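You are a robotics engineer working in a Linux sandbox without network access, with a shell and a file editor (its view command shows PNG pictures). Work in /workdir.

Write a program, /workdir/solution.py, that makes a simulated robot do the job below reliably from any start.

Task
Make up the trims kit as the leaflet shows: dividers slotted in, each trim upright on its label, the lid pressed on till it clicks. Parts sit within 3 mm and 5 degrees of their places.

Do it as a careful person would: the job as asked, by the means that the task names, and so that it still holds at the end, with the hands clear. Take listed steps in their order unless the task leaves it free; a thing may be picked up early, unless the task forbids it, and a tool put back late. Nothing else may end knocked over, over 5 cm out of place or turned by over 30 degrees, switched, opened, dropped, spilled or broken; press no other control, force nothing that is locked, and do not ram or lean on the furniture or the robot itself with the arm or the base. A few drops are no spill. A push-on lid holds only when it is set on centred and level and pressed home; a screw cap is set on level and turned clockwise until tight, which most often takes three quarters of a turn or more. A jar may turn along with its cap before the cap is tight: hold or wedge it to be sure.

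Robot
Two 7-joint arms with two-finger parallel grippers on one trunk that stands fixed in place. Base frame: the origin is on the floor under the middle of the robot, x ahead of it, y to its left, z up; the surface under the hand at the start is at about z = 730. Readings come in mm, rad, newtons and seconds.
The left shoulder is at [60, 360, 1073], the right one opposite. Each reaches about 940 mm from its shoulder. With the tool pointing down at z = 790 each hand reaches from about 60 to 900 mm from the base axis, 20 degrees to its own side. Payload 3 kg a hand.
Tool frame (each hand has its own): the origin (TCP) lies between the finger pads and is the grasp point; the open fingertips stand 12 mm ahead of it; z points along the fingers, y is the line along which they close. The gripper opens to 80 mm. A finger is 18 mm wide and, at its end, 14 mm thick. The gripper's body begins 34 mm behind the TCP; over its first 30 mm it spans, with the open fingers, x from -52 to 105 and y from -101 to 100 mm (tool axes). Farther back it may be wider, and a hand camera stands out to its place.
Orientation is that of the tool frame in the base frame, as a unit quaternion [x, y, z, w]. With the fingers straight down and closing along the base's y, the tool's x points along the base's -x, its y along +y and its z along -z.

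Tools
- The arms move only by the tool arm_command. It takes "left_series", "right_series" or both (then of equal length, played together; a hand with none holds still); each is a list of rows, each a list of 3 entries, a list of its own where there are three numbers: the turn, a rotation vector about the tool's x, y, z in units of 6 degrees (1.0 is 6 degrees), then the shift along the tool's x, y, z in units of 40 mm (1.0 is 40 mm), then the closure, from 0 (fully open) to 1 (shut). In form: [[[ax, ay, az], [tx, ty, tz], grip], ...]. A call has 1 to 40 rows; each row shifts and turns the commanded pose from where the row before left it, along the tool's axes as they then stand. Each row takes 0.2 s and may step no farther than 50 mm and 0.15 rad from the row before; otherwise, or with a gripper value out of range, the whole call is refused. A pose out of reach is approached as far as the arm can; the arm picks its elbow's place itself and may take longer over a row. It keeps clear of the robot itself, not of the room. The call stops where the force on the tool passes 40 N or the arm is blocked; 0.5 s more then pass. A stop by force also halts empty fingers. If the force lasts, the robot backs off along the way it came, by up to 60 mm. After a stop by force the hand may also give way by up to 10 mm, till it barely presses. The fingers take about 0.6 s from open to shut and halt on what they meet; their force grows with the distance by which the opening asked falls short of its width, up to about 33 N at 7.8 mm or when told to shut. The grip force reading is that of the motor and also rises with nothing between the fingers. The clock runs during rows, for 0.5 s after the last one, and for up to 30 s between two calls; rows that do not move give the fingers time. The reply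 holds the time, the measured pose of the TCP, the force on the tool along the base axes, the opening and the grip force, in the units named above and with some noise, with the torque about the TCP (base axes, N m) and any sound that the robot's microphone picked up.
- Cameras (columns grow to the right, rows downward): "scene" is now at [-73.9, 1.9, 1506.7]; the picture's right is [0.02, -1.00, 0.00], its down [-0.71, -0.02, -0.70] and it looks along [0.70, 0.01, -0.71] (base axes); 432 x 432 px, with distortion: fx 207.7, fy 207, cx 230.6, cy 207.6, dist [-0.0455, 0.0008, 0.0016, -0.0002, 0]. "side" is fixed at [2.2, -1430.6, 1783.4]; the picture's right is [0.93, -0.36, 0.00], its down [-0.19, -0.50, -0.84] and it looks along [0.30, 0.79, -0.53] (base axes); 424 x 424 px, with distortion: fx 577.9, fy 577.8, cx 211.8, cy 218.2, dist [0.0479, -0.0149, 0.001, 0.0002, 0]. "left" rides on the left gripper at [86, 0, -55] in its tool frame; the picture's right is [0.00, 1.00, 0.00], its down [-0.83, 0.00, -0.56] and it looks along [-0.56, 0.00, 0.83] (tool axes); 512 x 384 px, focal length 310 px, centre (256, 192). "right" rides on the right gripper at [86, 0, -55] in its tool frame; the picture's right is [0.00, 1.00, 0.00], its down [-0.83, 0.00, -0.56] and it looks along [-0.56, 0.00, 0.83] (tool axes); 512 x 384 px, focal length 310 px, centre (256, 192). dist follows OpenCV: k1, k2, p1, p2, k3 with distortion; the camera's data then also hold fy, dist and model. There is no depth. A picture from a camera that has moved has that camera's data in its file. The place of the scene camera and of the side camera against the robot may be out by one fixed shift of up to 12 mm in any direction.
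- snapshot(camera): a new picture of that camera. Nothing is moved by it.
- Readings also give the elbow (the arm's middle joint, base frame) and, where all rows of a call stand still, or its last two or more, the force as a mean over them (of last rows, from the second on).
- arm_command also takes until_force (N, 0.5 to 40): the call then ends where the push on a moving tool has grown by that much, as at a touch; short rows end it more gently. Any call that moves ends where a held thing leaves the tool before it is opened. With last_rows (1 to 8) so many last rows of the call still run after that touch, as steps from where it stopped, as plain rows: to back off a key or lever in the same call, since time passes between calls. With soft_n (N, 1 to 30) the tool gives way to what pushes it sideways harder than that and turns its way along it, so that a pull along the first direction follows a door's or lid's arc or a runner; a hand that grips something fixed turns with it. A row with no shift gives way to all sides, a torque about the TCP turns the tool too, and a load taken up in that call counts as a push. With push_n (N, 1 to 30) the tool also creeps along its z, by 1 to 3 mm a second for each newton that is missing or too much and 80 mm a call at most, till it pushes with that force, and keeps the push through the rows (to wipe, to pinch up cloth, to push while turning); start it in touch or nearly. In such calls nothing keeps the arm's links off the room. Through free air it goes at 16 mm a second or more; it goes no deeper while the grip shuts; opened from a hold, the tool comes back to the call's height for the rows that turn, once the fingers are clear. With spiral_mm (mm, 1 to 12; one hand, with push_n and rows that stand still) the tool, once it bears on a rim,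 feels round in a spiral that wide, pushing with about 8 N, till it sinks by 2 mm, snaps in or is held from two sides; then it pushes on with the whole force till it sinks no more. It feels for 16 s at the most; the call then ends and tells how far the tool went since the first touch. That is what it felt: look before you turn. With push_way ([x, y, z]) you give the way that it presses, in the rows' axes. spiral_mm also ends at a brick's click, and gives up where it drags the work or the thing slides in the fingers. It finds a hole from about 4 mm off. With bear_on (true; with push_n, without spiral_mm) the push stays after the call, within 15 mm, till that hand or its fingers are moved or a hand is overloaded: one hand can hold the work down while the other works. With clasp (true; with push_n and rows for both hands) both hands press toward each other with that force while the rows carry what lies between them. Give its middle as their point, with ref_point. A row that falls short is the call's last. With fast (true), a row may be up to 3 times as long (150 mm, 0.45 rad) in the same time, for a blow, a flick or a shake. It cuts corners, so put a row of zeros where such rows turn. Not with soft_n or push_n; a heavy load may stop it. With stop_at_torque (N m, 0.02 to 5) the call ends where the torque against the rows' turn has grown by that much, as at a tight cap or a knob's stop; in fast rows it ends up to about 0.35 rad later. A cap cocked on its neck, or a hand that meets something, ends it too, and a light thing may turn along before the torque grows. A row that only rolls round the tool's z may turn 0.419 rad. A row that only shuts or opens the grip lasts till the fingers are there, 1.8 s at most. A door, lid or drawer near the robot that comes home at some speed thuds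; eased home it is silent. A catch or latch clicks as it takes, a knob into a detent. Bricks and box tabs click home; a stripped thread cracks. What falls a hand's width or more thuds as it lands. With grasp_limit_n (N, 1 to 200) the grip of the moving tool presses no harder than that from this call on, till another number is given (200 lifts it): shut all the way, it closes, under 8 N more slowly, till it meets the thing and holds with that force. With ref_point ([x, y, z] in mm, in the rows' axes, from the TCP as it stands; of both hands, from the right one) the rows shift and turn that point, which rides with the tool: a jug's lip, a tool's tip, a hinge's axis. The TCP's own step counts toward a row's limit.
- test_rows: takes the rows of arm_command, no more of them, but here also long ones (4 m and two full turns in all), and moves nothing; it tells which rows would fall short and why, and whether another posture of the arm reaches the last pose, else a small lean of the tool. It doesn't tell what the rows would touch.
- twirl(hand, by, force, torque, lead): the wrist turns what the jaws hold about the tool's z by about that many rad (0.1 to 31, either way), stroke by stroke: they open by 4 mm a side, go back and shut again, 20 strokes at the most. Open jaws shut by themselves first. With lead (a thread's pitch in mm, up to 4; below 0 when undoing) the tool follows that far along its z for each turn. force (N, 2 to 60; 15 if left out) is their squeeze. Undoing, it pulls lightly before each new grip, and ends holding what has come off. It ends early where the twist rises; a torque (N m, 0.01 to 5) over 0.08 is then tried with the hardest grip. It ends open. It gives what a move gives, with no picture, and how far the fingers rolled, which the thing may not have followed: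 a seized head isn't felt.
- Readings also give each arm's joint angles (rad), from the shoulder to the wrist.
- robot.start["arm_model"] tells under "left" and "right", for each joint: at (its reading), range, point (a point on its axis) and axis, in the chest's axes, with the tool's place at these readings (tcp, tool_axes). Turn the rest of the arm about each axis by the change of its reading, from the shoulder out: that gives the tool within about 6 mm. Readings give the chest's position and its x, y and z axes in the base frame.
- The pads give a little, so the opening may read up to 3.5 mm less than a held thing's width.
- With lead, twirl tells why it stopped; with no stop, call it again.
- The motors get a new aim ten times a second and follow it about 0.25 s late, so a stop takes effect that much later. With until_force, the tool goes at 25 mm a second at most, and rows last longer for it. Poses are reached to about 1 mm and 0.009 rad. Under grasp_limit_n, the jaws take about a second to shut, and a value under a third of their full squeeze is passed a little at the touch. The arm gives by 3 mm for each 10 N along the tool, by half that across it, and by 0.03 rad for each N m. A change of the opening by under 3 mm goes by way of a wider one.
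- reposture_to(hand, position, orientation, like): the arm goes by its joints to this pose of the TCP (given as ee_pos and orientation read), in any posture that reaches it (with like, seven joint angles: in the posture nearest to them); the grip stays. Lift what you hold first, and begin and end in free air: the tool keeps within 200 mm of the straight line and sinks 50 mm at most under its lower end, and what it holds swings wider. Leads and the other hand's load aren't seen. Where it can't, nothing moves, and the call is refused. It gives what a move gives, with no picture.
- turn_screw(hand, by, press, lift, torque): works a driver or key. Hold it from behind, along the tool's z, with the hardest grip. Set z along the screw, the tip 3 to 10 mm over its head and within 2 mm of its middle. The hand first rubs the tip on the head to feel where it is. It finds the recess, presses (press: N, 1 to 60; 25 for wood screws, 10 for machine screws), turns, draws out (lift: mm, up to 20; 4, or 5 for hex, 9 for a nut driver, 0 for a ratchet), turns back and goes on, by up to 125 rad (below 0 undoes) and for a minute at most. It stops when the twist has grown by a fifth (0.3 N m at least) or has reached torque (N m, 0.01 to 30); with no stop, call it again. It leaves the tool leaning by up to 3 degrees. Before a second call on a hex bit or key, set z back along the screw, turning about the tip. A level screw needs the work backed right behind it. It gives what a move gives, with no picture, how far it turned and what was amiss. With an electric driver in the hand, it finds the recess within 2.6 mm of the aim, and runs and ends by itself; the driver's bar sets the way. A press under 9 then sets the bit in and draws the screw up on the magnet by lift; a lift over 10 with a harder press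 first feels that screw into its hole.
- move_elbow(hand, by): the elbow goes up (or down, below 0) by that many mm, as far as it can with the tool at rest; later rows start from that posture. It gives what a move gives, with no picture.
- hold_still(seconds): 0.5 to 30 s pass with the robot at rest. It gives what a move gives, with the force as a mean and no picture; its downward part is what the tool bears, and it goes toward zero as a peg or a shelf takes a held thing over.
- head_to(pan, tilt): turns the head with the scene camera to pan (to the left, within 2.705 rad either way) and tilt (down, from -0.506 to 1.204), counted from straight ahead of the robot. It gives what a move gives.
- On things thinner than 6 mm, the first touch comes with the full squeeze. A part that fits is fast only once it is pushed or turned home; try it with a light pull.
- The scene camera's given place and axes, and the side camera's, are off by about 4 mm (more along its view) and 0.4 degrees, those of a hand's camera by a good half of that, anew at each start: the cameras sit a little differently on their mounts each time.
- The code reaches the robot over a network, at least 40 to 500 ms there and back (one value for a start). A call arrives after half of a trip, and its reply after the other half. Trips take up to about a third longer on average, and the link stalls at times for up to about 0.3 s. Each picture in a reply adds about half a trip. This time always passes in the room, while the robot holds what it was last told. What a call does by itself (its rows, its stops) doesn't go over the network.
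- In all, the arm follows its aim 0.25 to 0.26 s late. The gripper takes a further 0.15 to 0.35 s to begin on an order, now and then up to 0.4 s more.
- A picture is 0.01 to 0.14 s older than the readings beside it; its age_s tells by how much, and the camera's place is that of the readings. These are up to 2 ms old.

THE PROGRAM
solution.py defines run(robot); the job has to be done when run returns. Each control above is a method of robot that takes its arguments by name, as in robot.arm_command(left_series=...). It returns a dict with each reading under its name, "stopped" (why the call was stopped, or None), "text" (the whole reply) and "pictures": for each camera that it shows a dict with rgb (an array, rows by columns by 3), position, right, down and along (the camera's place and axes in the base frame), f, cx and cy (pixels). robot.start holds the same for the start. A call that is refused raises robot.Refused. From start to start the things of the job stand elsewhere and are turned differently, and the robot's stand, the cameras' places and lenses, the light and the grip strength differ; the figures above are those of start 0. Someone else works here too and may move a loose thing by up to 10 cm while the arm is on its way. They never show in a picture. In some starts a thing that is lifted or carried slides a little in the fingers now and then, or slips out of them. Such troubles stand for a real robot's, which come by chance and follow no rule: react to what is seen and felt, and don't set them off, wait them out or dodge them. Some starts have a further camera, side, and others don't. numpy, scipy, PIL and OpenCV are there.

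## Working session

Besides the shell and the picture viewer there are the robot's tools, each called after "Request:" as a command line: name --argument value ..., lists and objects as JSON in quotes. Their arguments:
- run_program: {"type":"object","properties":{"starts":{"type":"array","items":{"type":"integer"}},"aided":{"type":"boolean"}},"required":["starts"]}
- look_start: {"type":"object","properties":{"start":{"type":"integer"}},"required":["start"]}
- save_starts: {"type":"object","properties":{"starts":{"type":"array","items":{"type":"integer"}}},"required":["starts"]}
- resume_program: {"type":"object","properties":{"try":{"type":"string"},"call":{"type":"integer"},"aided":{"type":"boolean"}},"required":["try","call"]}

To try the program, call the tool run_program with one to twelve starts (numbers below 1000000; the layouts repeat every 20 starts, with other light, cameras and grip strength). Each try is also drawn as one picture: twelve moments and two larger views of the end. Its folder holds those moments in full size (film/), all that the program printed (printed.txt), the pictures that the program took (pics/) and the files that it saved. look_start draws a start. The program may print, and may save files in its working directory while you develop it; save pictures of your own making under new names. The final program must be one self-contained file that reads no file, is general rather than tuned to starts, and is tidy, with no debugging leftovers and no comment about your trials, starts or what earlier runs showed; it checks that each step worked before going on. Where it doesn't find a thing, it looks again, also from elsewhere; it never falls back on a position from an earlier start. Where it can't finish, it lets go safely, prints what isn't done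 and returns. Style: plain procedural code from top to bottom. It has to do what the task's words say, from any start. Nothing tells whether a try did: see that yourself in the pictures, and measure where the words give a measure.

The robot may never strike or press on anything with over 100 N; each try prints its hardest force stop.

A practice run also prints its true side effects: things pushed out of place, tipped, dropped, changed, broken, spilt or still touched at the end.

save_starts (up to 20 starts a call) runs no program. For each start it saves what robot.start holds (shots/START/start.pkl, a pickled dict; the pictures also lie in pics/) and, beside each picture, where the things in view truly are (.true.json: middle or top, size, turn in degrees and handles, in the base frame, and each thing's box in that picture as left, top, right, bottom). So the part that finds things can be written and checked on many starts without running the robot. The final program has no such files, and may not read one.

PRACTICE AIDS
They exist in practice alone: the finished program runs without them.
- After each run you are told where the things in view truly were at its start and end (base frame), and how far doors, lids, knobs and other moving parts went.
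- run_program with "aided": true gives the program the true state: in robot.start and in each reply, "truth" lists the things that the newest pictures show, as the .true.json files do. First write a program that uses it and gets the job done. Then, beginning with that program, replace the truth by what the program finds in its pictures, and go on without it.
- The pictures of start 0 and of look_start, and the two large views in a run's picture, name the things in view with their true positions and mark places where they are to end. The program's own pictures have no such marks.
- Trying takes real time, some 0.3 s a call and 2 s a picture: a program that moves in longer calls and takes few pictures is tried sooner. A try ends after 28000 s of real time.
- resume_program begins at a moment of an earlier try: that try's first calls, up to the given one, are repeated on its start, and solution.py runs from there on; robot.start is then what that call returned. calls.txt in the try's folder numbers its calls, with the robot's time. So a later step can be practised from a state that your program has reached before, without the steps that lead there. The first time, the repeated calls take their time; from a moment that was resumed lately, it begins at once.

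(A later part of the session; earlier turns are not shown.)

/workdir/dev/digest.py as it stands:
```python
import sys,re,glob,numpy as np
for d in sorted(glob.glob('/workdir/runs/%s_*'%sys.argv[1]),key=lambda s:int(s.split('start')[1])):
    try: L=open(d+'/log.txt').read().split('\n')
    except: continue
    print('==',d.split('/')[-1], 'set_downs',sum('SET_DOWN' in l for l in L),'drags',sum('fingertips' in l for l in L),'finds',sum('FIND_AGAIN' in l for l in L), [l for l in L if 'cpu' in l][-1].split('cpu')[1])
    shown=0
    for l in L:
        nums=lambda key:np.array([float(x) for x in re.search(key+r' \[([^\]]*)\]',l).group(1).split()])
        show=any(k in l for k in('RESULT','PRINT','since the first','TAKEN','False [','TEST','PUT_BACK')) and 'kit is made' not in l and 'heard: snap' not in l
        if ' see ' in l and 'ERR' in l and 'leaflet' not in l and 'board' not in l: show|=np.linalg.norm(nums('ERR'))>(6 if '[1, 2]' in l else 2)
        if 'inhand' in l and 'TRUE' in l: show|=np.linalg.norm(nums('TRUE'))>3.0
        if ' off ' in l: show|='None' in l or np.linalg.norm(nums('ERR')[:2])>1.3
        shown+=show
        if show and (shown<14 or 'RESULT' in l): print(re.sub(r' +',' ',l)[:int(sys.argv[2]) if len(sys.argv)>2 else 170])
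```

Request:
run_program --starts '[54,57,58,59,60,61,62,63]' --aided true

```text
start 54: the program ran to its end; ended at 614 s after 372 calls; force stops 0; side effects: none; picture: runs/029_start54/film.png
truly, at the start (base frame, mm): trims case middle [724.0, 82.0, 756.0], turned 37.0 degrees; long divider middle [612.0, -295.0, 758.0], turned -90.0 degrees; short divider middle [646.0, -235.0, 758.0], turned -90.0 degrees; short divider middle [675.0, -355.0, 758.0], turned -90.0 degrees; short divider middle [706.0, -236.0, 758.0], turned -90.0 degrees; small white spool middle [877.0, 304.0, 757.0], turned 137.0 degrees; small red spool middle [521.0, 204.0, 749.0], turned -125.0 degrees; small blue spool middle [807.0, 362.0, 757.0], turned -55.0 degrees; needle tube middle [590.0, 572.0, 749.0], turned -3.0 degrees; elastic roll middle [453.0, 259.0, 745.0], turned -11.0 degrees; size label roll middle [497.0, 33.0, 745.0], turned -41.0 degrees; orange button pot middle [398.0, 298.0, 748.0], turned 91.0 degrees; press stud tin middle [716.0, 312.0, 752.0], turned -14.0 degrees; trims case lid middle [805.0, -297.0, 752.0], turned -90.0 degrees; small pink spool middle [628.0, 409.0, 757.0], turned -90.0 degrees; purple button pot middle [703.0, 477.0, 756.0], turned -90.0 degrees
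truly, at the end (base frame, mm): trims case middle [650.0, 24.0, 756.0], turned 38.0 degrees; long divider middle [649.0, 24.0, 756.0], turned -142.0 degrees; short divider middle [601.0, -13.0, 756.0], turned -52.0 degrees; short divider middle [649.0, 25.0, 756.0], turned -52.0 degrees; short divider middle [698.0, 62.0, 756.0], turned -52.0 degrees; small white spool middle [558.0, -5.0, 755.0], turned 94.0 degrees; small red spool middle [606.0, 31.0, 755.0], turned -152.0 degrees; small blue spool middle [654.0, 70.0, 755.0], turned -113.0 degrees; needle tube middle [703.0, 107.0, 755.0], turned -91.0 degrees; elastic roll middle [598.0, -59.0, 751.0], turned -54.0 degrees; size label roll middle [646.0, -20.0, 751.0], turned -84.0 degrees; orange button pot middle [695.0, 16.0, 754.0], turned 48.0 degrees; press stud tin middle [743.0, 53.0, 750.0], turned -57.0 degrees; trims case lid middle [650.0, 24.0, 789.0], turned -142.0 degrees; small pink spool middle [628.0, 409.0, 757.0], turned -90.0 degrees; blue jersey middle [492.0, -740.0, 752.0]
The kit is made up and the lid has clicked on.

start 57: the program ran to its end; ended at 668 s after 376 calls; force stops 0; side effects: none; picture: runs/029_start57/film.png
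truly, at the start (base frame, mm): trims case middle [636.0, -81.0, 756.0], turned -91.0 degrees; long divider middle [558.0, -405.0, 758.0], turned -90.0 degrees; short divider middle [591.0, -345.0, 758.0], turned -90.0 degrees; short divider middle [621.0, -465.0, 758.0], turned -90.0 degrees; short divider middle [651.0, -345.0, 758.0], turned -90.0 degrees; small white spool middle [501.0, 57.0, 749.0], turned -127.0 degrees; small red spool middle [464.0, 283.0, 749.0], turned -121.0 degrees; small blue spool middle [767.0, 314.0, 757.0], turned -157.0 degrees; needle tube middle [792.0, -10.0, 749.0], turned -26.0 degrees; elastic roll middle [477.0, 172.0, 745.0], turned -72.0 degrees; size label roll middle [431.0, 110.0, 745.0], turned -69.0 degrees; orange button pot middle [754.0, 116.0, 756.0], turned 112.0 degrees; press stud tin middle [793.0, 207.0, 752.0], turned 163.0 degrees; trims case lid middle [800.0, -472.0, 750.0], turned 79.0 degrees; small pink spool middle [570.0, 289.0, 757.0], turned -93.0 degrees; trims kit parts board middle [673.0, 250.0, 734.0], turned -93.0 degrees
truly, at the end (base frame, mm): trims case middle [633.0, -83.0, 756.0], turned -90.0 degrees; long divider middle [634.0, -84.0, 756.0], turned -90.0 degrees; short divider middle [634.0, -23.0, 756.0], turned 0.0 degrees; short divider middle [634.0, -84.0, 756.0], turned -1.0 degrees; short divider middle [633.0, -145.0, 756.0], turned 179.0 degrees; small white spool middle [668.0, 9.0, 755.0], turned -102.0 degrees; small red spool middle [668.0, -54.0, 755.0], turned -113.0 degrees; small blue spool middle [667.0, -113.0, 755.0], turned -163.0 degrees; needle tube middle [667.0, -175.0, 755.0], turned -74.0 degrees; elastic roll middle [600.0, 9.0, 751.0], turned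 -63.0 degrees; size label roll middle [600.0, -54.0, 751.0], turned -36.0 degrees; orange button pot middle [600.0, -112.0, 754.0], turned 58.0 degrees; press stud tin middle [599.0, -175.0, 750.0], turned 90.0 degrees; trims case lid middle [633.0, -83.0, 789.0], turned 90.0 degrees; small pink spool middle [570.0, 289.0, 757.0], turned -93.0 degrees; purple button pot middle [648.0, 353.0, 756.0], turned -93.0 degrees
The kit is made up and the lid has clicked on.

start 58: the program ran to its end; ended at 490 s after 276 calls; force stops 0; side effects: none; picture: runs/029_start58/film.png
truly, at the start (base frame, mm): trims case middle [691.0, 41.0, 756.0], turned -90.0 degrees; long divider middle [608.0, -255.0, 758.0], turned -90.0 degrees; short divider middle [641.0, -195.0, 758.0], turned -90.0 degrees; short divider middle [671.0, -315.0, 758.0], turned -90.0 degrees; short divider middle [701.0, -195.0, 758.0], turned -90.0 degrees; small white spool middle [843.0, 399.0, 757.0], turned -129.0 degrees; small red spool middle [600.0, 352.0, 757.0], turned -6.0 degrees; small blue spool middle [518.0, 298.0, 749.0], turned 33.0 degrees; needle tube middle [616.0, 202.0, 749.0], turned -126.0 degrees; elastic roll middle [687.0, 248.0, 753.0], turned 113.0 degrees; size label roll middle [816.0, 82.0, 745.0], turned -145.0 degrees; orange button pot middle [805.0, 462.0, 756.0], turned 72.0 degrees; press stud tin middle [575.0, -13.0, 744.0], turned -54.0 degrees; trims case lid middle [856.0, -304.0, 752.0], turned -171.0 degrees; small pink spool middle [628.0, 409.0, 757.0], turned -90.0 degrees; trims kit parts board middle [733.0, -255.0, 740.0], turned -90.0 degrees
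truly, at the end (base frame, mm): trims case middle [671.0, 19.0, 756.0], turned -89.0 degrees; long divider middle [671.0, 19.0, 756.0], turned -89.0 degrees; short divider middle [670.0, 80.0, 756.0], turned 1.0 degrees; short divider middle [641.0, -310.0, 739.0], turned -88.0 degrees; short divider middle [701.0, -195.0, 758.0], turned -90.0 degrees; small white spool middle [843.0, 399.0, 757.0], turned -129.0 degrees; small red spool middle [600.0, 352.0, 757.0], turned -6.0 degrees; small blue spool middle [518.0, 298.0, 749.0], turned 33.0 degrees; needle tube middle [616.0, 202.0, 749.0], turned -126.0 degrees; elastic roll middle [687.0, 248.0, 753.0], turned 113.0 degrees; size label roll middle [816.0, 82.0, 745.0], turned -145.0 degrees; orange button pot middle [805.0, 462.0, 756.0], turned 72.0 degrees; press stud tin middle [575.0, -13.0, 744.0], turned -54.0 degrees; trims case lid middle [856.0, -304.0, 752.0], turned -171.0 degrees; blue jersey middle [492.0, -740.0, 752.0]; small pink spool middle [628.0, 409.0, 757.0], turned -90.0 degrees
the long divider caught on the case; trying again
the short divider slipped out of the fingers; trying again
the short divider is nowhere to be seen; trying again
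the short divider is nowhere to be seen; trying again
the short divider is nowhere to be seen; trying again
the short divider is nowhere to be seen; trying again
the short divider is nowhere to be seen; trying again
Not done: the short divider is not in place; the short divider is not in place; the needle tube is not in place; the blue spool is not in place; the red spool is not in place; the white spool is not in place; the press stud tin is not in place; the orange button pot is not in place; the size label roll is not in place; the elastic roll is not in place; the lid is not in place

start 59: the program ran to its end; ended at 969 s after 488 calls; force stops 0; side effects: none; picture: runs/029_start59/film.png
truly, at the start (base frame, mm): trims case middle [751.0, -152.0, 756.0], turned -117.0 degrees; long divider middle [608.0, -455.0, 758.0], turned -90.0 degrees; short divider middle [641.0, -395.0, 758.0], turned -90.0 degrees; short divider middle [671.0, -515.0, 758.0], turned -90.0 degrees; short divider middle [701.0, -395.0, 758.0], turned -90.0 degrees; small white spool middle [797.0, 283.0, 757.0], turned 87.0 degrees; small red spool middle [809.0, -2.0, 744.0], turned 10.0 degrees; small blue spool middle [848.0, 156.0, 757.0], turned 35.0 degrees; needle tube middle [524.0, 108.0, 749.0], turned -113.0 degrees; elastic roll middle [847.0, 277.0, 753.0], turned 113.0 degrees; size label roll middle [485.0, 167.0, 745.0], turned -132.0 degrees; orange button pot middle [670.0, 123.0, 756.0], turned 137.0 degrees; press stud tin middle [505.0, 48.0, 744.0], turned 143.0 degrees; trims case lid middle [801.0, -455.0, 752.0], turned -90.0 degrees; small pink spool middle [628.0, 209.0, 757.0], turned -90.0 degrees; purple button pot middle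 [703.0, 277.0, 756.0], turned -90.0 degrees
truly, at the end (base frame, mm): trims case middle [625.0, -162.0, 756.0], turned -117.0 degrees; long divider middle [625.0, -162.0, 756.0], turned -117.0 degrees; short divider middle [653.0, -108.0, 756.0], turned -26.0 degrees; short divider middle [625.0, -162.0, 756.0], turned -27.0 degrees; short divider middle [598.0, -216.0, 756.0], turned -27.0 degrees; small white spool middle [696.0, -96.0, 755.0], turned 40.0 degrees; small red spool middle [669.0, -149.0, 755.0], turned -33.0 degrees; small blue spool middle [642.0, -204.0, 755.0], turned -1.0 degrees; needle tube middle [614.0, -259.0, 755.0], turned -179.0 degrees; elastic roll middle [636.0, -65.0, 751.0], turned 111.0 degrees; size label roll middle [608.0, -120.0, 751.0], turned -137.0 degrees; orange button pot middle [581.0, -173.0, 754.0], turned 134.0 degrees; press stud tin middle [553.0, -229.0, 750.0], turned 140.0 degrees; trims case lid middle [625.0, -162.0, 789.0], turned -117.0 degrees; trims kit parts board middle [733.0, -455.0, 740.0], turned -90.0 degrees; purple button pot middle [703.0, 277.0, 756.0], turned -90.0 degrees
no hand can get at the red spool; trying again
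The kit is made up and the lid has clicked on.

start 60: the program ran to its end; ended at 718 s after 359 calls; force stops 0; side effects: none; picture: runs/029_start60/film.png
truly, at the start (base frame, mm): trims case middle [682.0, 22.0, 756.0], turned -103.0 degrees; long divider middle [558.0, -305.0, 758.0], turned -90.0 degrees; short divider middle [591.0, -245.0, 758.0], turned -90.0 degrees; short divider middle [621.0, -365.0, 758.0], turned -90.0 degrees; short divider middle [651.0, -245.0, 758.0], turned -90.0 degrees; small white spool middle [693.0, 528.0, 749.0], turned -12.0 degrees; small red spool middle [424.0, 357.0, 749.0], turned 51.0 degrees; small blue spool middle [527.0, 153.0, 749.0], turned -123.0 degrees; needle tube middle [796.0, 424.0, 757.0], turned -8.0 degrees; elastic roll middle [588.0, 302.0, 753.0], turned 144.0 degrees; size label roll middle [611.0, 240.0, 753.0], turned -127.0 degrees; orange button pot middle [457.0, 44.0, 748.0], turned -124.0 degrees; press stud tin middle [465.0, 183.0, 744.0], turned -36.0 degrees; trims case lid middle [751.0, -305.0, 752.0], turned -90.0 degrees; small pink spool middle [578.0, 359.0, 757.0], turned -90.0 degrees; trims kit parts board middle [683.0, 325.0, 734.0], turned -90.0 degrees
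truly, at the end (base frame, mm): trims case middle [666.0, 14.0, 756.0], turned -102.0 degrees; long divider middle [666.0, 14.0, 756.0], turned -102.0 degrees; short divider middle [679.0, 74.0, 756.0], turned -13.0 degrees; short divider middle [666.0, 14.0, 756.0], turned -12.0 degrees; short divider middle [653.0, -45.0, 756.0], turned -12.0 degrees; small white spool middle [718.0, 96.0, 755.0], turned -45.0 degrees; small red spool middle [705.0, 36.0, 755.0], turned 34.0 degrees; small blue spool middle [692.0, -22.0, 755.0], turned -126.0 degrees; needle tube middle [679.0, -83.0, 755.0], turned -41.0 degrees; elastic roll middle [653.0, 111.0, 751.0], turned 140.0 degrees; size label roll middle [640.0, 51.0, 751.0], turned -131.0 degrees; orange button pot middle [627.0, -8.0, 754.0], turned -112.0 degrees; press stud tin middle [614.0, -69.0, 750.0], turned -32.0 degrees; trims case lid middle [666.0, 14.0, 789.0], turned -102.0 degrees; small pink spool middle [578.0, 359.0, 757.0], turned -90.0 degrees; purple button pot middle [653.0, 427.0, 756.0], turned -90.0 degrees
The kit is made up and the lid has clicked on.

start 61: the program ran to its end; ended at 679 s after 409 calls; force stops 0; side effects: none; picture: runs/029_start61/film.png
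truly, at the start (base frame, mm): trims case middle [678.0, -40.0, 756.0], turned -90.0 degrees; long divider middle [608.0, -355.0, 758.0], turned -90.0 degrees; short divider middle [641.0, -295.0, 758.0], turned -90.0 degrees; short divider middle [671.0, -415.0, 758.0], turned -90.0 degrees; short divider middle [701.0, -295.0, 758.0], turned -90.0 degrees; small white spool middle [477.0, -11.0, 749.0], turned 143.0 degrees; small red spool middle [900.0, 219.0, 744.0], turned 96.0 degrees; small blue spool middle [455.0, 289.0, 749.0], turned -62.0 degrees; needle tube middle [813.0, -42.0, 749.0], turned 152.0 degrees; elastic roll middle [729.0, 438.0, 745.0], turned -57.0 degrees; size label roll middle [793.0, 96.0, 745.0], turned 112.0 degrees; orange button pot middle [690.0, 196.0, 756.0], turned 93.0 degrees; press stud tin middle [549.0, -106.0, 744.0], turned 76.0 degrees; trims case lid middle [801.0, -355.0, 752.0], turned -90.0 degrees; small pink spool middle [609.0, 284.0, 757.0], turned -87.0 degrees; purple button pot middle [681.0, 355.0, 756.0], turned -87.0 degrees
truly, at the end (base frame, mm): trims case middle [673.0, -43.0, 756.0], turned -91.0 degrees; long divider middle [674.0, -43.0, 756.0], turned -91.0 degrees; short divider middle [675.0, 18.0, 756.0], turned -1.0 degrees; short divider middle [674.0, -42.0, 756.0], turned -1.0 degrees; short divider middle [673.0, -104.0, 756.0], turned 179.0 degrees; small white spool middle [707.0, 49.0, 755.0], turned 167.0 degrees; small red spool middle [708.0, -12.0, 755.0], turned 170.0 degrees; small blue spool middle [707.0, -73.0, 755.0], turned -117.0 degrees; needle tube middle [706.0, -134.0, 755.0], turned 82.0 degrees; elastic roll middle [641.0, 50.0, 751.0], turned -64.0 degrees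; size label roll middle [641.0, -13.0, 751.0], turned 86.0 degrees; orange button pot middle [640.0, -72.0, 754.0], turned 106.0 degrees; press stud tin middle [638.0, -135.0, 750.0], turned 52.0 degrees; trims case lid middle [673.0, -43.0, 789.0], turned -91.0 degrees; small pink spool middle [609.0, 284.0, 757.0], turned -87.0 degrees; purple button pot middle [681.0, 355.0, 756.0], turned -87.0 degrees
the red spool slipped out of the fingers; trying again
the fingers did not close on the orange button pot; trying again
The kit is made up and the lid has clicked on.

start 62: the program ran to its end; ended at 1067 s after 655 calls; force stops 1, the hardest at 40 N; side effects: none; picture: runs/029_start62/film.png
truly, at the start (base frame, mm): trims case middle [693.0, -205.0, 756.0], turned 22.0 degrees; long divider middle [608.0, -505.0, 758.0], turned -90.0 degrees; short divider middle [641.0, -445.0, 758.0], turned -90.0 degrees; short divider middle [671.0, -565.0, 758.0], turned -90.0 degrees; short divider middle [701.0, -445.0, 758.0], turned -90.0 degrees; small white spool middle [824.0, 95.0, 757.0], turned -92.0 degrees; small red spool middle [568.0, -51.0, 749.0], turned 7.0 degrees; small blue spool middle [866.0, 171.0, 757.0], turned -63.0 degrees; needle tube middle [557.0, 31.0, 741.0], turned -91.0 degrees; elastic roll middle [472.0, 51.0, 745.0], turned 22.0 degrees; size label roll middle [782.0, -4.0, 753.0], turned -179.0 degrees; orange button pot middle [760.0, 190.0, 756.0], turned 170.0 degrees; press stud tin middle [508.0, -115.0, 744.0], turned 104.0 degrees; trims case lid middle [879.0, -567.0, 752.0], turned -6.0 degrees; small pink spool middle [628.0, 159.0, 757.0], turned -90.0 degrees; trims kit parts board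 middle [733.0, 125.0, 734.0], turned -90.0 degrees
truly, at the end (base frame, mm): trims case middle [686.0, -200.0, 756.0], turned 22.0 degrees; long divider middle [687.0, -199.0, 756.0], turned -158.0 degrees; short divider middle [630.0, -223.0, 756.0], turned -68.0 degrees; short divider middle [687.0, -199.0, 756.0], turned -68.0 degrees; short divider middle [743.0, -176.0, 756.0], turned -68.0 degrees; small white spool middle [588.0, -209.0, 755.0], turned -131.0 degrees; small red spool middle [646.0, -179.0, 755.0], turned -8.0 degrees; small blue spool middle [702.0, -158.0, 755.0], turned -47.0 degrees; needle tube middle [769.0, -109.0, 755.0], turned 173.0 degrees; elastic roll middle [622.0, -272.0, 751.0], turned 0.0 degrees; size label roll middle [669.0, -241.0, 751.0], turned 122.0 degrees; orange button pot middle [739.0, -214.0, 754.0], turned 111.0 degrees; press stud tin middle [787.0, -179.0, 750.0], turned 113.0 degrees; trims case lid middle [686.0, -200.0, 789.0], turned 22.0 degrees; trims kit parts board middle [733.0, -505.0, 740.0], turned -90.0 degrees
stopped in row 2 (right hand): the force on the tool passed its limit at 40 N (the readings are from after the stop); the commanded pose is now the measured one; trying again
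the case is nowhere to be seen; trying again
the case is nowhere to be seen; trying again
the case is nowhere to be seen; trying again
the case is nowhere to be seen; trying again
the case is nowhere to be seen; trying again
Not done: the lid is not in place

start 63: the program ran to its end; ended at 370 s after 191 calls; force stops 0; side effects: none; picture: runs/029_start63/film.png
truly, at the start (base frame, mm): trims case middle [711.0, -88.0, 756.0], turned -174.0 degrees; long divider middle [608.0, -355.0, 758.0], turned -90.0 degrees; short divider middle [641.0, -295.0, 758.0], turned -90.0 degrees; short divider middle [671.0, -415.0, 758.0], turned -90.0 degrees; short divider middle [701.0, -295.0, 758.0], turned -90.0 degrees; small white spool middle [821.0, 293.0, 757.0], turned -7.0 degrees; small red spool middle [440.0, 338.0, 749.0], turned -109.0 degrees; small blue spool middle [804.0, 77.0, 749.0], turned -90.0 degrees; needle tube middle [768.0, 182.0, 757.0], turned 168.0 degrees; elastic roll middle [897.0, 249.0, 745.0], turned -47.0 degrees; size label roll middle [618.0, 461.0, 745.0], turned 63.0 degrees; orange button pot middle [495.0, 172.0, 748.0], turned -166.0 degrees; press stud tin middle [563.0, 94.0, 744.0], turned 115.0 degrees; trims case lid middle [801.0, -355.0, 752.0], turned -90.0 degrees; small pink spool middle [628.0, 309.0, 757.0], turned -90.0 degrees; trims kit parts board middle [733.0, 275.0, 734.0], turned -90.0 degrees
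truly, at the end (base frame, mm): trims case middle [677.0, -100.0, 756.0], turned -173.0 degrees; long divider middle [629.0, -346.0, 755.0], turned -90.0 degrees; short divider middle [643.0, -295.0, 758.0], turned -90.0 degrees; short divider middle [671.0, -415.0, 758.0], turned -90.0 degrees; short divider middle [701.0, -295.0, 758.0], turned -90.0 degrees; small white spool middle [821.0, 293.0, 757.0], turned -7.0 degrees; small red spool middle [440.0, 338.0, 749.0], turned -109.0 degrees; small blue spool middle [804.0, 77.0, 749.0], turned -90.0 degrees; needle tube middle [768.0, 182.0, 757.0], turned 168.0 degrees; elastic roll middle [897.0, 249.0, 745.0], turned -47.0 degrees; size label roll middle [618.0, 461.0, 745.0], turned 63.0 degrees; orange button pot middle [495.0, 172.0, 748.0], turned -166.0 degrees; press stud tin middle [563.0, 94.0, 744.0], turned 115.0 degrees; trims case lid middle [801.0, -355.0, 752.0], turned -90.0 degrees; small pink spool middle [628.0, 309.0, 757.0], turned -90.0 degrees; purple button pot middle [703.0, 377.0, 756.0], turned -90.0 degrees
the case did not come along; trying again
the long divider slipped out of the fingers; trying again
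the long divider is nowhere to be seen; trying again
the long divider is nowhere to be seen; trying again
the long divider is nowhere to be seen; trying again
the long divider is nowhere to be seen; trying again
Not done: the long divider is not in place; the short divider is not in place; the short divider is not in place; the short divider is not in place; the needle tube is not in place; the blue spool is not in place; the red spool is not in place; the white spool is not in place; the press stud tin is not in place; the orange button pot is not in place; the size label roll is not in place; the elastic roll is not in place; the lid is not in place
```

```bash
cd /workdir; python3 dev/digest.py 029 170 | grep -v "nowhere\|False \["; sed -n '/PRESS_LID/,$p' runs/029_start62/log.txt | head -30 | cut -c1-220; grep -B12 -A3 "divider slipped" runs/029_start58/log.txt | cut -c1-200;  sed -n '/SLOT_DIV/,/divider slipped/p' runs/029_start63/log.txt | cut -c1-200
```

```text
== 029_start54 set_downs 1 drags 0 finds 0  111 wall 832
 564 off elastic roll [56] None ERR [ 0.2 -0.4 0. ] tilt 0 yaw -54.0
 613 RESULT OK [(1.8, 0, 'needle tube'), (1.7, 0, 'size label roll'), (1.4, 0, 'white spool')] tilt 0
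== 029_start57 set_downs 1 drags 0 finds 0  113 wall 875
 362 off blue spool [35] [0.4 1.3 0. ] ERR [-1.6 0.6 0. ] tilt 0 yaw -163.0
 618 off elastic roll [55] None ERR [ 0.6 -0.9 0. ] tilt 0 yaw -63.0
 668 RESULT OK [(1.9, 0, 'size label roll'), (1.6, 0, 'orange button pot'), (1.5, 0, 'red spool')] tilt 0
== 029_start58 set_downs 0 drags 2 finds 5  79 wall 627
 146 PRINT the long divider caught on the case; trying again
 184 inhand 26 TRUE [ 2.3 -0.1 3.6] tilt 3
 246 PRINT the short divider slipped out of the fingers; trying again
 486 RESULT BAD [(502.6, 0, 'orange button pot'), (374.1, 0, 'case lid'), (361.4, 0, 'blue spool')] tilt 0
== 029_start59 set_downs 4 drags 1 finds 2  131 wall 1158
 461 PRINT no hand can get at the red spool; trying again
 465 off red spool [41] None ERR [-139.6 -147.9 11. ] tilt 90 yaw 10.0
 968 RESULT BAD [(1.1, 180, 'red spool'), (0.9, 0, 'orange button pot'), (0.8, 0, 'white spool')] tilt 180
== 029_start60 set_downs 0 drags 0 finds 0  110 wall 907
 656 off press stud tin [53] None ERR [-1.3 1. 0. ] tilt 0 yaw -33.0
 717 RESULT OK [(1.1, 0, 'blue spool'), (0.8, 0, 'red spool'), (0.8, 0, 'orange button pot')] tilt 0
== 029_start61 set_downs 2 drags 0 finds 1  121 wall 890
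 373 PRINT the red spool slipped out of the fingers; trying again
 377 off red spool [38] None ERR [ 215.2 -110.8 6. ] tilt 180 yaw 163.0
 514 PRINT the fingers did not close on the orange button pot; trying again
 630 off elastic roll [60] None ERR [-0.1 0.1 0. ] tilt 0 yaw -64.0
 679 RESULT BAD [(1.7, 0, 'size label roll'), (1.6, 0, 'orange button pot'), (1.4, 0, 'short divider')] tilt 180
== 029_start62 set_downs 6 drags 0 finds 5  164 wall 2254
 278 inhand 33 [ 5.9 0. 14.1] pitch 44.7 SEEN [-0.2 0.4 0.4] -3.3 m0.96 TAKEN gap 22.7 TRUE [-0. -0.6 0.2] tilt 6
 754 see lid [71] True [ 876.7 -566.4 753.3] tilt 4 yaw 173.9 ['e0.71 t0.56 s0.48', 'e0.69 t0.56 s0.48'] ERR [-2.3 0.6 1.3] tilt 3 yaw -6.0
 786 PRINT stopped in row 2 (right hand): the force on the tool passed its limit at 40 N (the readings are from after the stop); the commanded pose is now the measured on
 1067 RESULT BAD [(27.1, 0, 'needle tube'), (17.5, 0, 'press stud tin'), (13.1, 0, 'orange button pot')] tilt 0
== 029_start63 set_downs 0 drags 0 finds 4  76 wall 491
 117 PRINT the case did not come along; trying again
 156 PRINT the long divider slipped out of the fingers; trying again
 366 RESULT BAD [(540.9, 0, 'red spool'), (530.7, 0, 'size label roll'), (418.3, 0, 'white spool')] tilt 37
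  748  PRESS_LID_ON lid cpu 122 wall 1028
  748   plan 390 ('right', array([ 877.8, -566.1,  768.5]), 'lean 20 gap 32 cost 48', False)
  754   see lid [71] True [ 876.7 -566.4  753.3] tilt 4 yaw 173.9 ['e0.71 t0.56 s0.48', 'e0.69 t0.56 s0.48'] ERR [-2.3  0.6  1.3] tilt 3 yaw -6.0
  754   plan 390 ('right', array([ 877.7, -566.3,  768.5]), 'lean 20 gap 32 cost 48', False)
  768   held lid  15.5 [ 6.   0.  13.8] pitch 24.0
  775   inhand 72 TRUE [-1.5  0.4  1.8] tilt 1
  775   see case [72] True [ 684.9 -199.8  756. ] tilt 0 yaw 21.4 ['e0.62 t0.26 s0.47'] ERR [-0.1  0.2  0. ] tilt 0 yaw 22.0
  777   stop right [685.2, -200.7, 808.9] [0.0, 0.0, 0.2] gap 15.5
  779   REPLY ['heard: snap']
  783   let go [ 684.6 -200.8  805.4] gap 15.5 -> 40.0
  785    REPLY ['stopped in row 2 (right hand): the force on the tool passed its limit at 40 N (the readings are from after the stop); the commanded pose is now the measured one']
  785    stop right [684.0, -201.0, 800.0] [0.3, 0.1, -0.6] gap 40.0
  786  PRINT stopped in row 2 (right hand): the force on the tool passed its limit at 40 N (the readings are from after the stop); the commanded pose is now the measured one; trying again
  786  PRESS_LID_ON lid cpu 126 wall 1074
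  786   plan 390 ('right', array([ 684.7, -200.7,  801.8]), 'lean 1 gap 32 cost 0', False)
  790   see lid [73] True [ 686.1 -199.8  790.3] tilt 0 yaw -158.4 ['e0.63 t0.77 s0.38', 'e0.63 t0.77 s0.38'] ERR [-0.9  0.2  1.3] tilt 0 yaw 22.0
  790   plan 390 ('right', array([ 686.1, -199.8,  801.8]), 'lean 0 gap 32 cost 0', False)
  802   held lid  15.9 [-0.1 -0.  12.3] pitch 0.2
  804   inhand 74 TRUE [-0.7  0.   0.8] tilt 0
  804   see case [74] False [ 684.9 -199.8  756. ] tilt 0 yaw 21.4 ['e0.30 t0.23 s0.15 x', 'e0.30 t0.22 s0.16 x'] ERR [ -1.1  -0.8 -18. ] tilt 0 yaw 21.0
  804   FIND_AGAIN right case cpu 130 wall 1100
  807    see case [75] False [ 684.9 -199.8  756. ] tilt 0 yaw 21.4 ['e0.23 t0.32 s0.23 x', 'e0.23 t0.29 s0.23 x'] ERR [  44.9   76.2 -154. ] tilt 1 yaw 59.0
  812    see case [76] False [ 684.9 -199.8  756. ] tilt 0 yaw 21.4 ['e0.26 t0.34 s0.13 x', 'e0.32 t0.25 s0.44 x'] ERR [ -82.1   30.2 -154. ] tilt 0 yaw 160.0
  819    see case [77] False [ 684.9 -199.8  756. ] tilt 0 yaw 21.4 ['e0.24 t0.29 s0.26 x', 'e0.25 t0.27 s0.26 x'] ERR [  66.9  -56.8 -155. ] tilt 0 yaw -40.0
  845    see case [78, 79] False [ 684.9 -199.8  756. ] tilt 0 yaw 21.4 ['e0.12 t0.18 s1.80 x', 'e0.15 t0.12 s1.74 x'] ERR [-4.1  4.2  0. ] tilt 0 yaw 22.0
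  845  PRINT the case is nowhere to be seen; trying again
  845  PRESS_LID_ON lid cpu 138 wall 1253
  853   inhand 90 TRUE [-0.3 -0.1  1.3] tilt 0
  853   see case [90] False [ 684.9 -199.8  756. ] tilt 0 yaw 21.4 ['e0.30 t0.20 s0.37 x', 'e0.21 t0.19 s0.37 x'] ERR [ -0.1  -1.8 -19. ] tilt 0 yaw 21.0
  853   FIND_AGAIN right case cpu 138 wall 1274
  200   see case [27] True [670.7  19.3 756. ] tilt 0 yaw -89.3 ['e0.69 t0.50 s0.57'] ERR [-0.3  0.3  0. ] tilt 0 yaw -89.0
  214   fingertips [712.2  80.8 776. ] 775.6
  216   JOINTS right [0.403, 0.848, 0.323, 1.473, -0.316, 0.874, -0.756] short [-0.8 -1.7 -7.1]
  222   stop right [628.9, 80.4, 788.5] [-0.2, 0.3, 0.6] gap 0.0
  224   fingertips [627.7  79.8 776. ] 776.0
  226  SLOT_DIVIDER short divider cpu 54 wall 382
  226   plan 4 ('right', array([ 670.9, -328.3,  773. ]), 'lean 0 gap 17 cost 1', False)
  231   see short divider [28] True [ 671.4 -314.5  758. ] tilt 0 yaw 90.3 ['e0.58 t0.56 s0.62'] ERR [0.4 0.5 0. ] tilt 0 yaw -90.0
  231   plan 4 ('right', array([ 671.5, -328. ,  773. ]), 'lean 0 gap 17 cost 1', False)
  242   held short divider  2.2 [-13.2   0.   15. ] pitch 0.2
  242   REPLY ['stopped in row 8 (right hand): the held thing left the tool; the commanded pose is now the measured one']
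  242   stop right [675.5, -240.2, 833.2] [0.1, 0.9, 0.5] gap 0.1
  246  PRINT the short divider slipped out of the fingers; trying again
  246  SLOT_DIVIDER short divider cpu 54 wall 402
  246   FIND_AGAIN right short divider cpu 54 wall 402
  250    see short divider [29] False [ 671.8 -320.1  750. ] tilt 0 yaw 90.3 ['e0.31 t0.67 s0.77 x', 'e0.28 t0.50 s0.28 x'] ERR [ 30.8 -10.1  11. ] tilt 90 yaw -88.0
   71  SLOT_DIVIDER long divider cpu 54 wall 237
   71   SLIDE_CASE cpu 54 wall 237
   71    plan 24 ('right', array([674.2, -24.2, 789. ]), 'lean 0 gap 18 cost 9', False)
  106    see case [19] True [711.3 -88.3 756. ] tilt 0 yaw -174.0 ['e0.82 t0.66 s0.45'] ERR [ 0.3 -0.3  0. ] tilt 0 yaw -174.0
  106    plan 24 ('right', array([674.4, -24.3, 789. ]), 'lean 0 gap 18 cost 9', False)
  112    stop right [667.9, -27.6, 789.2] [-0.9, -0.9, 1.8] gap 2.4
  117    see case [20] True [706.1 -91.1 756. ] tilt 0 yaw -173.9 ['e0.82 t0.66 s0.45'] ERR [ 0.1 -0.1  0. ] tilt 0 yaw -174.0
  117  PRINT the case did not come along; trying again
  117  SLOT_DIVIDER long divider cpu 54 wall 266
  117   SLIDE_CASE cpu 54 wall 266
  117    plan 24 ('right', array([669.1, -27.1, 789. ]), 'lean 0 gap 18 cost 9', False)
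  119    see case [21] True [706.6 -91.2 756. ] tilt 0 yaw -174.0 ['e0.78 t0.63 s0.45'] ERR [ 0.6 -0.2  0. ] tilt 0 yaw -174.0
  119    plan 24 ('right', array([669.7, -27.2, 789. ]), 'lean 0 gap 18 cost 9', False)
  132    see case [22] True [ 677.5 -100.1  756. ] tilt 0 yaw -173.0 ['e0.82 t0.65 s0.45'] ERR [ 0.5 -0.1  0. ] tilt 0 yaw -173.0
  132   plan 4 ('right', array([ 607.9, -355. ,  773. ]), 'lean 0 gap 11 cost 7', False)
  139   see long divider [23] True [ 608.1 -354.8  758. ] tilt 0 yaw 90.3 ['e0.63 t0.58 s0.50'] ERR [0.1 0.2 0. ] tilt 0 yaw -90.0
  139   plan 4 ('right', array([ 608.1, -354.8,  773. ]), 'lean 0 gap 11 cost 7', False)
  151   held long divider  2.6 [-0.1 -0.  14.8] pitch -0.0
  151   REPLY ['stopped in row 13 (right hand): the held thing left the tool; the commanded pose is now the measured one']
  151   stop right [637.3, -248.5, 835.6] [0.2, 2.1, 0.3] gap 0.1
  156  PRINT the long divider slipped out of the fingers; trying again
  156  SLOT_DIVIDER long divider cpu 55 wall 305
  156   FIND_AGAIN right long divider cpu 55 wall 305
  159    see long divider [24] False [ 616.1 -325.6  750. ] tilt 0 yaw 90.3 ['e0.23 t0.59 s0.78 x'] ERR [-12.9  20.4  -5. ] tilt 37 yaw -90.0
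  165    see long divider [25] False [ 616.1 -325.6  750. ] tilt 0 yaw 90.3 ['e0.17 t0.39 s0.46 x'] ERR [-12.9  20.4  -5. ] tilt 37 yaw -90.0
  173    see long divider [26] False [ 616.1 -325.6  750. ] tilt 0 yaw 90.3 ['e0.13 t0.75 s0.62 x'] ERR [-12.9  20.4  -5. ] tilt 37 yaw -90.0
  205    see long divider [27, 28] False [ 616.1 -325.6  750. ] tilt 0 yaw 90.3 ['e0.13 t0.59 s2.64 x'] ERR [-12.9  20.4  -5. ] tilt 37 yaw -90.0
  205  PRINT the long divider is nowhere to be seen; trying again
  205  SLOT_DIVIDER long divider cpu 62 wall 362
  205   FIND_AGAIN right long divider cpu 62 wall 362
  212    see long divider [39] False [ 616.1 -325.6  750. ] tilt 0 yaw 90.3 ['e0.22 t0.59 s0.78 x'] ERR [-12.9  20.4  -5. ] tilt 37 yaw -90.0
  217    see long divider [40] False [ 616.1 -325.6  750. ] tilt 0 yaw 90.3 ['e0.16 t0.41 s0.46 x'] ERR [-12.9  20.4  -5. ] tilt 37 yaw -90.0
  225    see long divider [41] False [ 616.1 -325.6  750. ] tilt 0 yaw 90.3 [] ERR [-12.9  20.4  -5. ] tilt 37 yaw -90.0
  257    see long divider [42, 43] False [ 616.1 -325.6  750. ] tilt 0 yaw 90.3 ['e0.14 t0.62 s2.41 x'] ERR [-12.9  20.4  -5. ] tilt 37 yaw -90.0
  257  PRINT the long divider is nowhere to be seen; trying again
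  257  SLOT_DIVIDER long divider cpu 69 wall 425
  257   FIND_AGAIN right long divider cpu 69 wall 425
  265    see long divider [54] False [ 616.1 -325.6  750. ] tilt 0 yaw 90.3 ['e0.23 t0.59 s0.78 x'] ERR [-12.9  20.4  -5. ] tilt 37 yaw -90.0
  271    see long divider [55] False [ 616.1 -325.6  750. ] tilt 0 yaw 90.3 ['e0.17 t0.44 s0.46 x'] ERR [-12.9  20.4  -5. ] tilt 37 yaw -90.0
  279    see long divider [56] False [ 616.1 -325.6  750. ] tilt 0 yaw 90.3 [] ERR [-12.9  20.4  -5. ] tilt 37 yaw -90.0
  283    JOINTS right [0.581, -0.569, -1.035, 2.658, -0.623, 0.902, 0.042] short [-0.9 -0.6  0. ]
  283    REPOSTURE right [-0.459, -0.311, 0.042, 2.695, 0.019, 0.756, -0.435] None
  314    see long divider [57, 58] False [ 616.1 -325.6  750. ] tilt 0 yaw 90.3 ['e0.15 t0.57 s2.63 x'] ERR [-12.9  20.4  -5. ] tilt 37 yaw -90.0
  314  PRINT the long divider is nowhere to be seen; trying again
  314  SLOT_DIVIDER long divider cpu 76 wall 491
  314   FIND_AGAIN right long divider cpu 76 wall 491
  321    see long divider [69] False [ 616.1 -325.6  750. ] tilt 0 yaw 90.3 ['e0.27 t0.45 s0.57 x'] ERR [-12.9  20.4  -5. ] tilt 37 yaw -90.0
  326    see long divider [70] False [ 616.1 -325.6  750. ] tilt 0 yaw 90.3 ['e0.17 t0.39 s0.45 x'] ERR [-12.9  20.4  -5. ] tilt 37 yaw -90.0
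  335    see long divider [71] False [ 616.1 -325.6  750. ] tilt 0 yaw 90.3 [] ERR [-12.9  20.4  -5. ] tilt 37 yaw -90.0
  366    see long divider [72, 73] False [ 616.1 -325.6  750. ] tilt 0 yaw 90.3 ['e0.22 t0.43 s1.82 x'] ERR [-12.9  20.4  -5. ] tilt 37 yaw -90.0
  366  PRINT the long divider is nowhere to be seen; trying again
  366  RESULT BAD [(540.9, 0, 'red spool'), (530.7, 0, 'size label roll'), (418.3, 0, 'white spool')] tilt 37
  366  PRINT Not done: the long divider is not in place; the short divider is not in place; the short divider is not in place; the short divider is not in place; the needle tube is not in place; the b
```

```bash
cd /workdir; wc -l src/*.py; cat build.sh; cat src/1_motion.py
```

```text
  166 src/1_motion.py
  160 src/2_vision.py
  284 src/3_models.py
  269 src/4_room.py
  165 src/5_handling.py
  433 src/6_job.py
   94 src/z_dev.py
 1571 total
#!/bin/sh
cd /workdir
if [ "$1" = final ]; then cat src/[1-9]_*.py > solution.py
elif [ -n "$1" ]; then cat src/[1-9]_*.py src/z_dev.py dev/harness.py "$1" > solution.py
else cat src/[1-9]_*.py src/z_dev.py > solution.py; fi
python3 -m py_compile solution.py && wc -l solution.py
"""Make up the trims kit: slot the dividers in, stand each trim on its label and press the lid on."""
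from contextlib import suppress
from types import SimpleNamespace

import cv2
import numpy as np
from scipy.optimize import least_squares
from scipy.spatial.transform import Rotation

cv2.setNumThreads(1)

# Lengths are in mm. A pose is a place and a 3 x 3 rotation, in the base frame unless said otherwise.
X, Y, Z = np.eye(3)
CHANCE = np.random.default_rng(0)
TABLE = 730.0
HANDS = ("left", "right")
SIDE = {"left": 1, "right": -1}
TIP = 12.5
DOWN = np.diag([-1.0, 1.0, -1.0])
PARKED = {hand: np.array([420.0, 520.0 * SIDE[hand], 970.0]) for hand in HANDS}
PARKED_JOINTS = [-0.42, -0.3, 0.0, 2.6, 0.0, 0.85, -0.42]
CAMERA_PLACE = np.array([86.0, 0.0, -55.0])
CAMERA_AXES = np.array([[0, 1, 0], [-0.8262, 0, -0.5634], [-0.5634, 0, 0.8262]])


class Mishap(Exception):
    """A step went wrong; it may be tried again."""


# ---------------------------------------------------------------- moving the arms

def rotation(vector):
    return Rotation.from_rotvec(vector).as_matrix()


def rotvec(R):
    return Rotation.from_matrix(R).as_rotvec()


def turned(axis, degrees):
    return rotation(np.multiply.outer(np.radians(degrees), axis))


def degrees_between(R, other):
    return np.degrees(np.arccos(np.clip(((R * other).sum(axis=(-2, -1)) - 1) / 2, -1, 1)))


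def attitude(yaw, lean=(0.0, 0.0)):
    """The tool pointing down, turned about the vertical and then leant about a level axis; in radians."""
    return rotation([lean[0], lean[1], 0]) @ rotation(yaw * Z) @ DOWN


def yaw_and_lean(R):
    up = -R[..., 2]
    lean = np.cross(Z, up) / np.sinc(np.arccos(up[..., 2:].clip(-1, 1)) / np.pi)
    flat = rotation(-lean) @ R @ DOWN
    return np.arctan2(flat[..., 1, 0], flat[..., 0, 0]), lean[..., :2]


def shoulder(hand):
    return np.array([60.0, 360.0 * SIDE[hand], 1073.0])


def easy_yaw(hand, p):
    """The yaw that leaves the wrist in the middle of its travel."""
    out = p - shoulder(hand)
    return np.arctan2(out[..., 1], out[..., 0]) - SIDE[hand] * np.pi / 4


def twist(hand, p, R):
    return (yaw_and_lean(R)[0] - easy_yaw(hand, p) + np.pi) % (2 * np.pi) - np.pi


def within_reach(hand, p, R, spare=0.0):
    back = shoulder(hand) - p + 207 * R[..., 2]
    along = (back * R[..., 2]).sum(axis=-1)
    stretch = np.hypot(np.sqrt((back ** 2).sum(axis=-1) - along ** 2) - 88, along)
    return (stretch < 706 - spare) & (stretch > 240) & (np.abs(twist(hand, p, R)) < np.radians(146))


def tool(job, hand):
    return np.array(job.reply[hand + "_ee_pos"], float), Rotation.from_quat(job.reply[hand + "_orientation"]).as_matrix()


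def gap_of(job, hand):
    return job.reply[hand + "_finger_gap"]


def line(hand, start, goal, step=35.0, turn=0.135):
    """Poses along a straight line, easing in and out, that turn the wrist the way that it has room to go."""
    (yaw0, lean0), (yaw1, lean1) = ((easy_yaw(hand, p) + twist(hand, p, R), yaw_and_lean(R)[1]) for p, R in (start, goal))
    shift = goal[0] - start[0]
    count = int(max(np.linalg.norm(shift) / step, np.hypot(yaw1 - yaw0, 1.1 * np.linalg.norm(lean1 - lean0)) / turn)) + 1
    shares = np.r_[0.4, np.ones(count), 0.5, 0.15] if count > 2 else np.ones(count)
    return [(start[0] + s * shift, attitude(yaw0 + s * (yaw1 - yaw0), lean0 + s * (lean1 - lean0)))
            for s in np.cumsum(shares) / shares.sum()]


def rows_for(job, hand, poses):
    return [[(np.degrees(rotvec(R0.T @ R1)) / 6).tolist(), (R0.T @ (p1 - p0) / 40).tolist(), job.grip[hand]]
            for (p0, R0), (p1, R1) in zip([tool(job, hand)] + poses, poses)]


def play(job, paths, **options):
    """Run each hand along its poses. False if the options' feeling for a touch ended the move."""
    series = {hand: rows_for(job, hand, poses) for hand, poses in paths.items()}
    count = max(len(rows) for rows in series.values())
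    for hand, rows in series.items():
        rows += [[[0, 0, 0], [0, 0, 0], job.grip[hand]]] * (count - len(rows))
    for first in range(0, count, 40):
        job.reply = job.robot.arm_command(**{hand + "_series": rows[first:first + 40] for hand, rows in series.items()}, **options)
        job.clicked |= any(word in job.reply["text"].partition("heard")[2] for word in ("snap", "click"))
        check_load(job)
        if job.reply["stopped"] and options:
            return False
        if job.reply["stopped"]:
            raise Mishap(job.reply["stopped"])
    return True


def check_load(job):
    """Notice when the fingers have lost what they held; it is then looked for a little way back along the carry."""
    load = job.load
    if load and gap_of(job, load.hand) < 0.5 * load.width:
        job.load = None
        here = tool(job, load.hand)[0]
        back = (load.plan.p - here)[:2]
        load.thing.p = np.r_[here[:2] + back * 80 / max(80, np.linalg.norm(back)), TABLE + load.thing.half[2]]
        load.thing.lost = True
        with suppress(Mishap):
            set_gap(job, load.hand, load.width)
        raise Mishap(f"the {load.thing.name} slipped out of the fingers")


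def glide(job, hand, p, R, step=25.0, **options):
    return play(job, {hand: line(hand, tool(job, hand), (p, R), step)}, **options)


def shift(job, hand, by, step=20.0, **options):
    p, R = tool(job, hand)
    return glide(job, hand, p + by, R, step, **options)


def steer(job, hand, p, R, **options):
    """Go to a near pose and take out what the arm is then still off by."""
    for _ in range(4):
        here = tool(job, hand)
        if np.linalg.norm(p - here[0]) < 0.45 and degrees_between(R, here[1]) < 0.25:
            break
        if not glide(job, hand, p, R, 5.0 if options else 15.0, **options):
            return False
    return True


def set_gap(job, hand, gap):
    grip = float(np.clip(1 - gap / 80, 0, 1))
    if grip != job.grip[hand]:
        job.grip[hand] = grip
        play(job, {hand: [tool(job, hand)]})


def arm_can(job, hand, poses):
    """Ask the robot whether the hand can go through these poses from where it is."""
    take_turn(job, hand)
    path = [step for a, b in zip([tool(job, hand)] + poses, poses) for step in line(hand, a, b, 400.0, 1.2)]
    return "fall short" not in job.robot.test_rows(**{hand + "_series": rows_for(job, hand, path)})["text"]
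```

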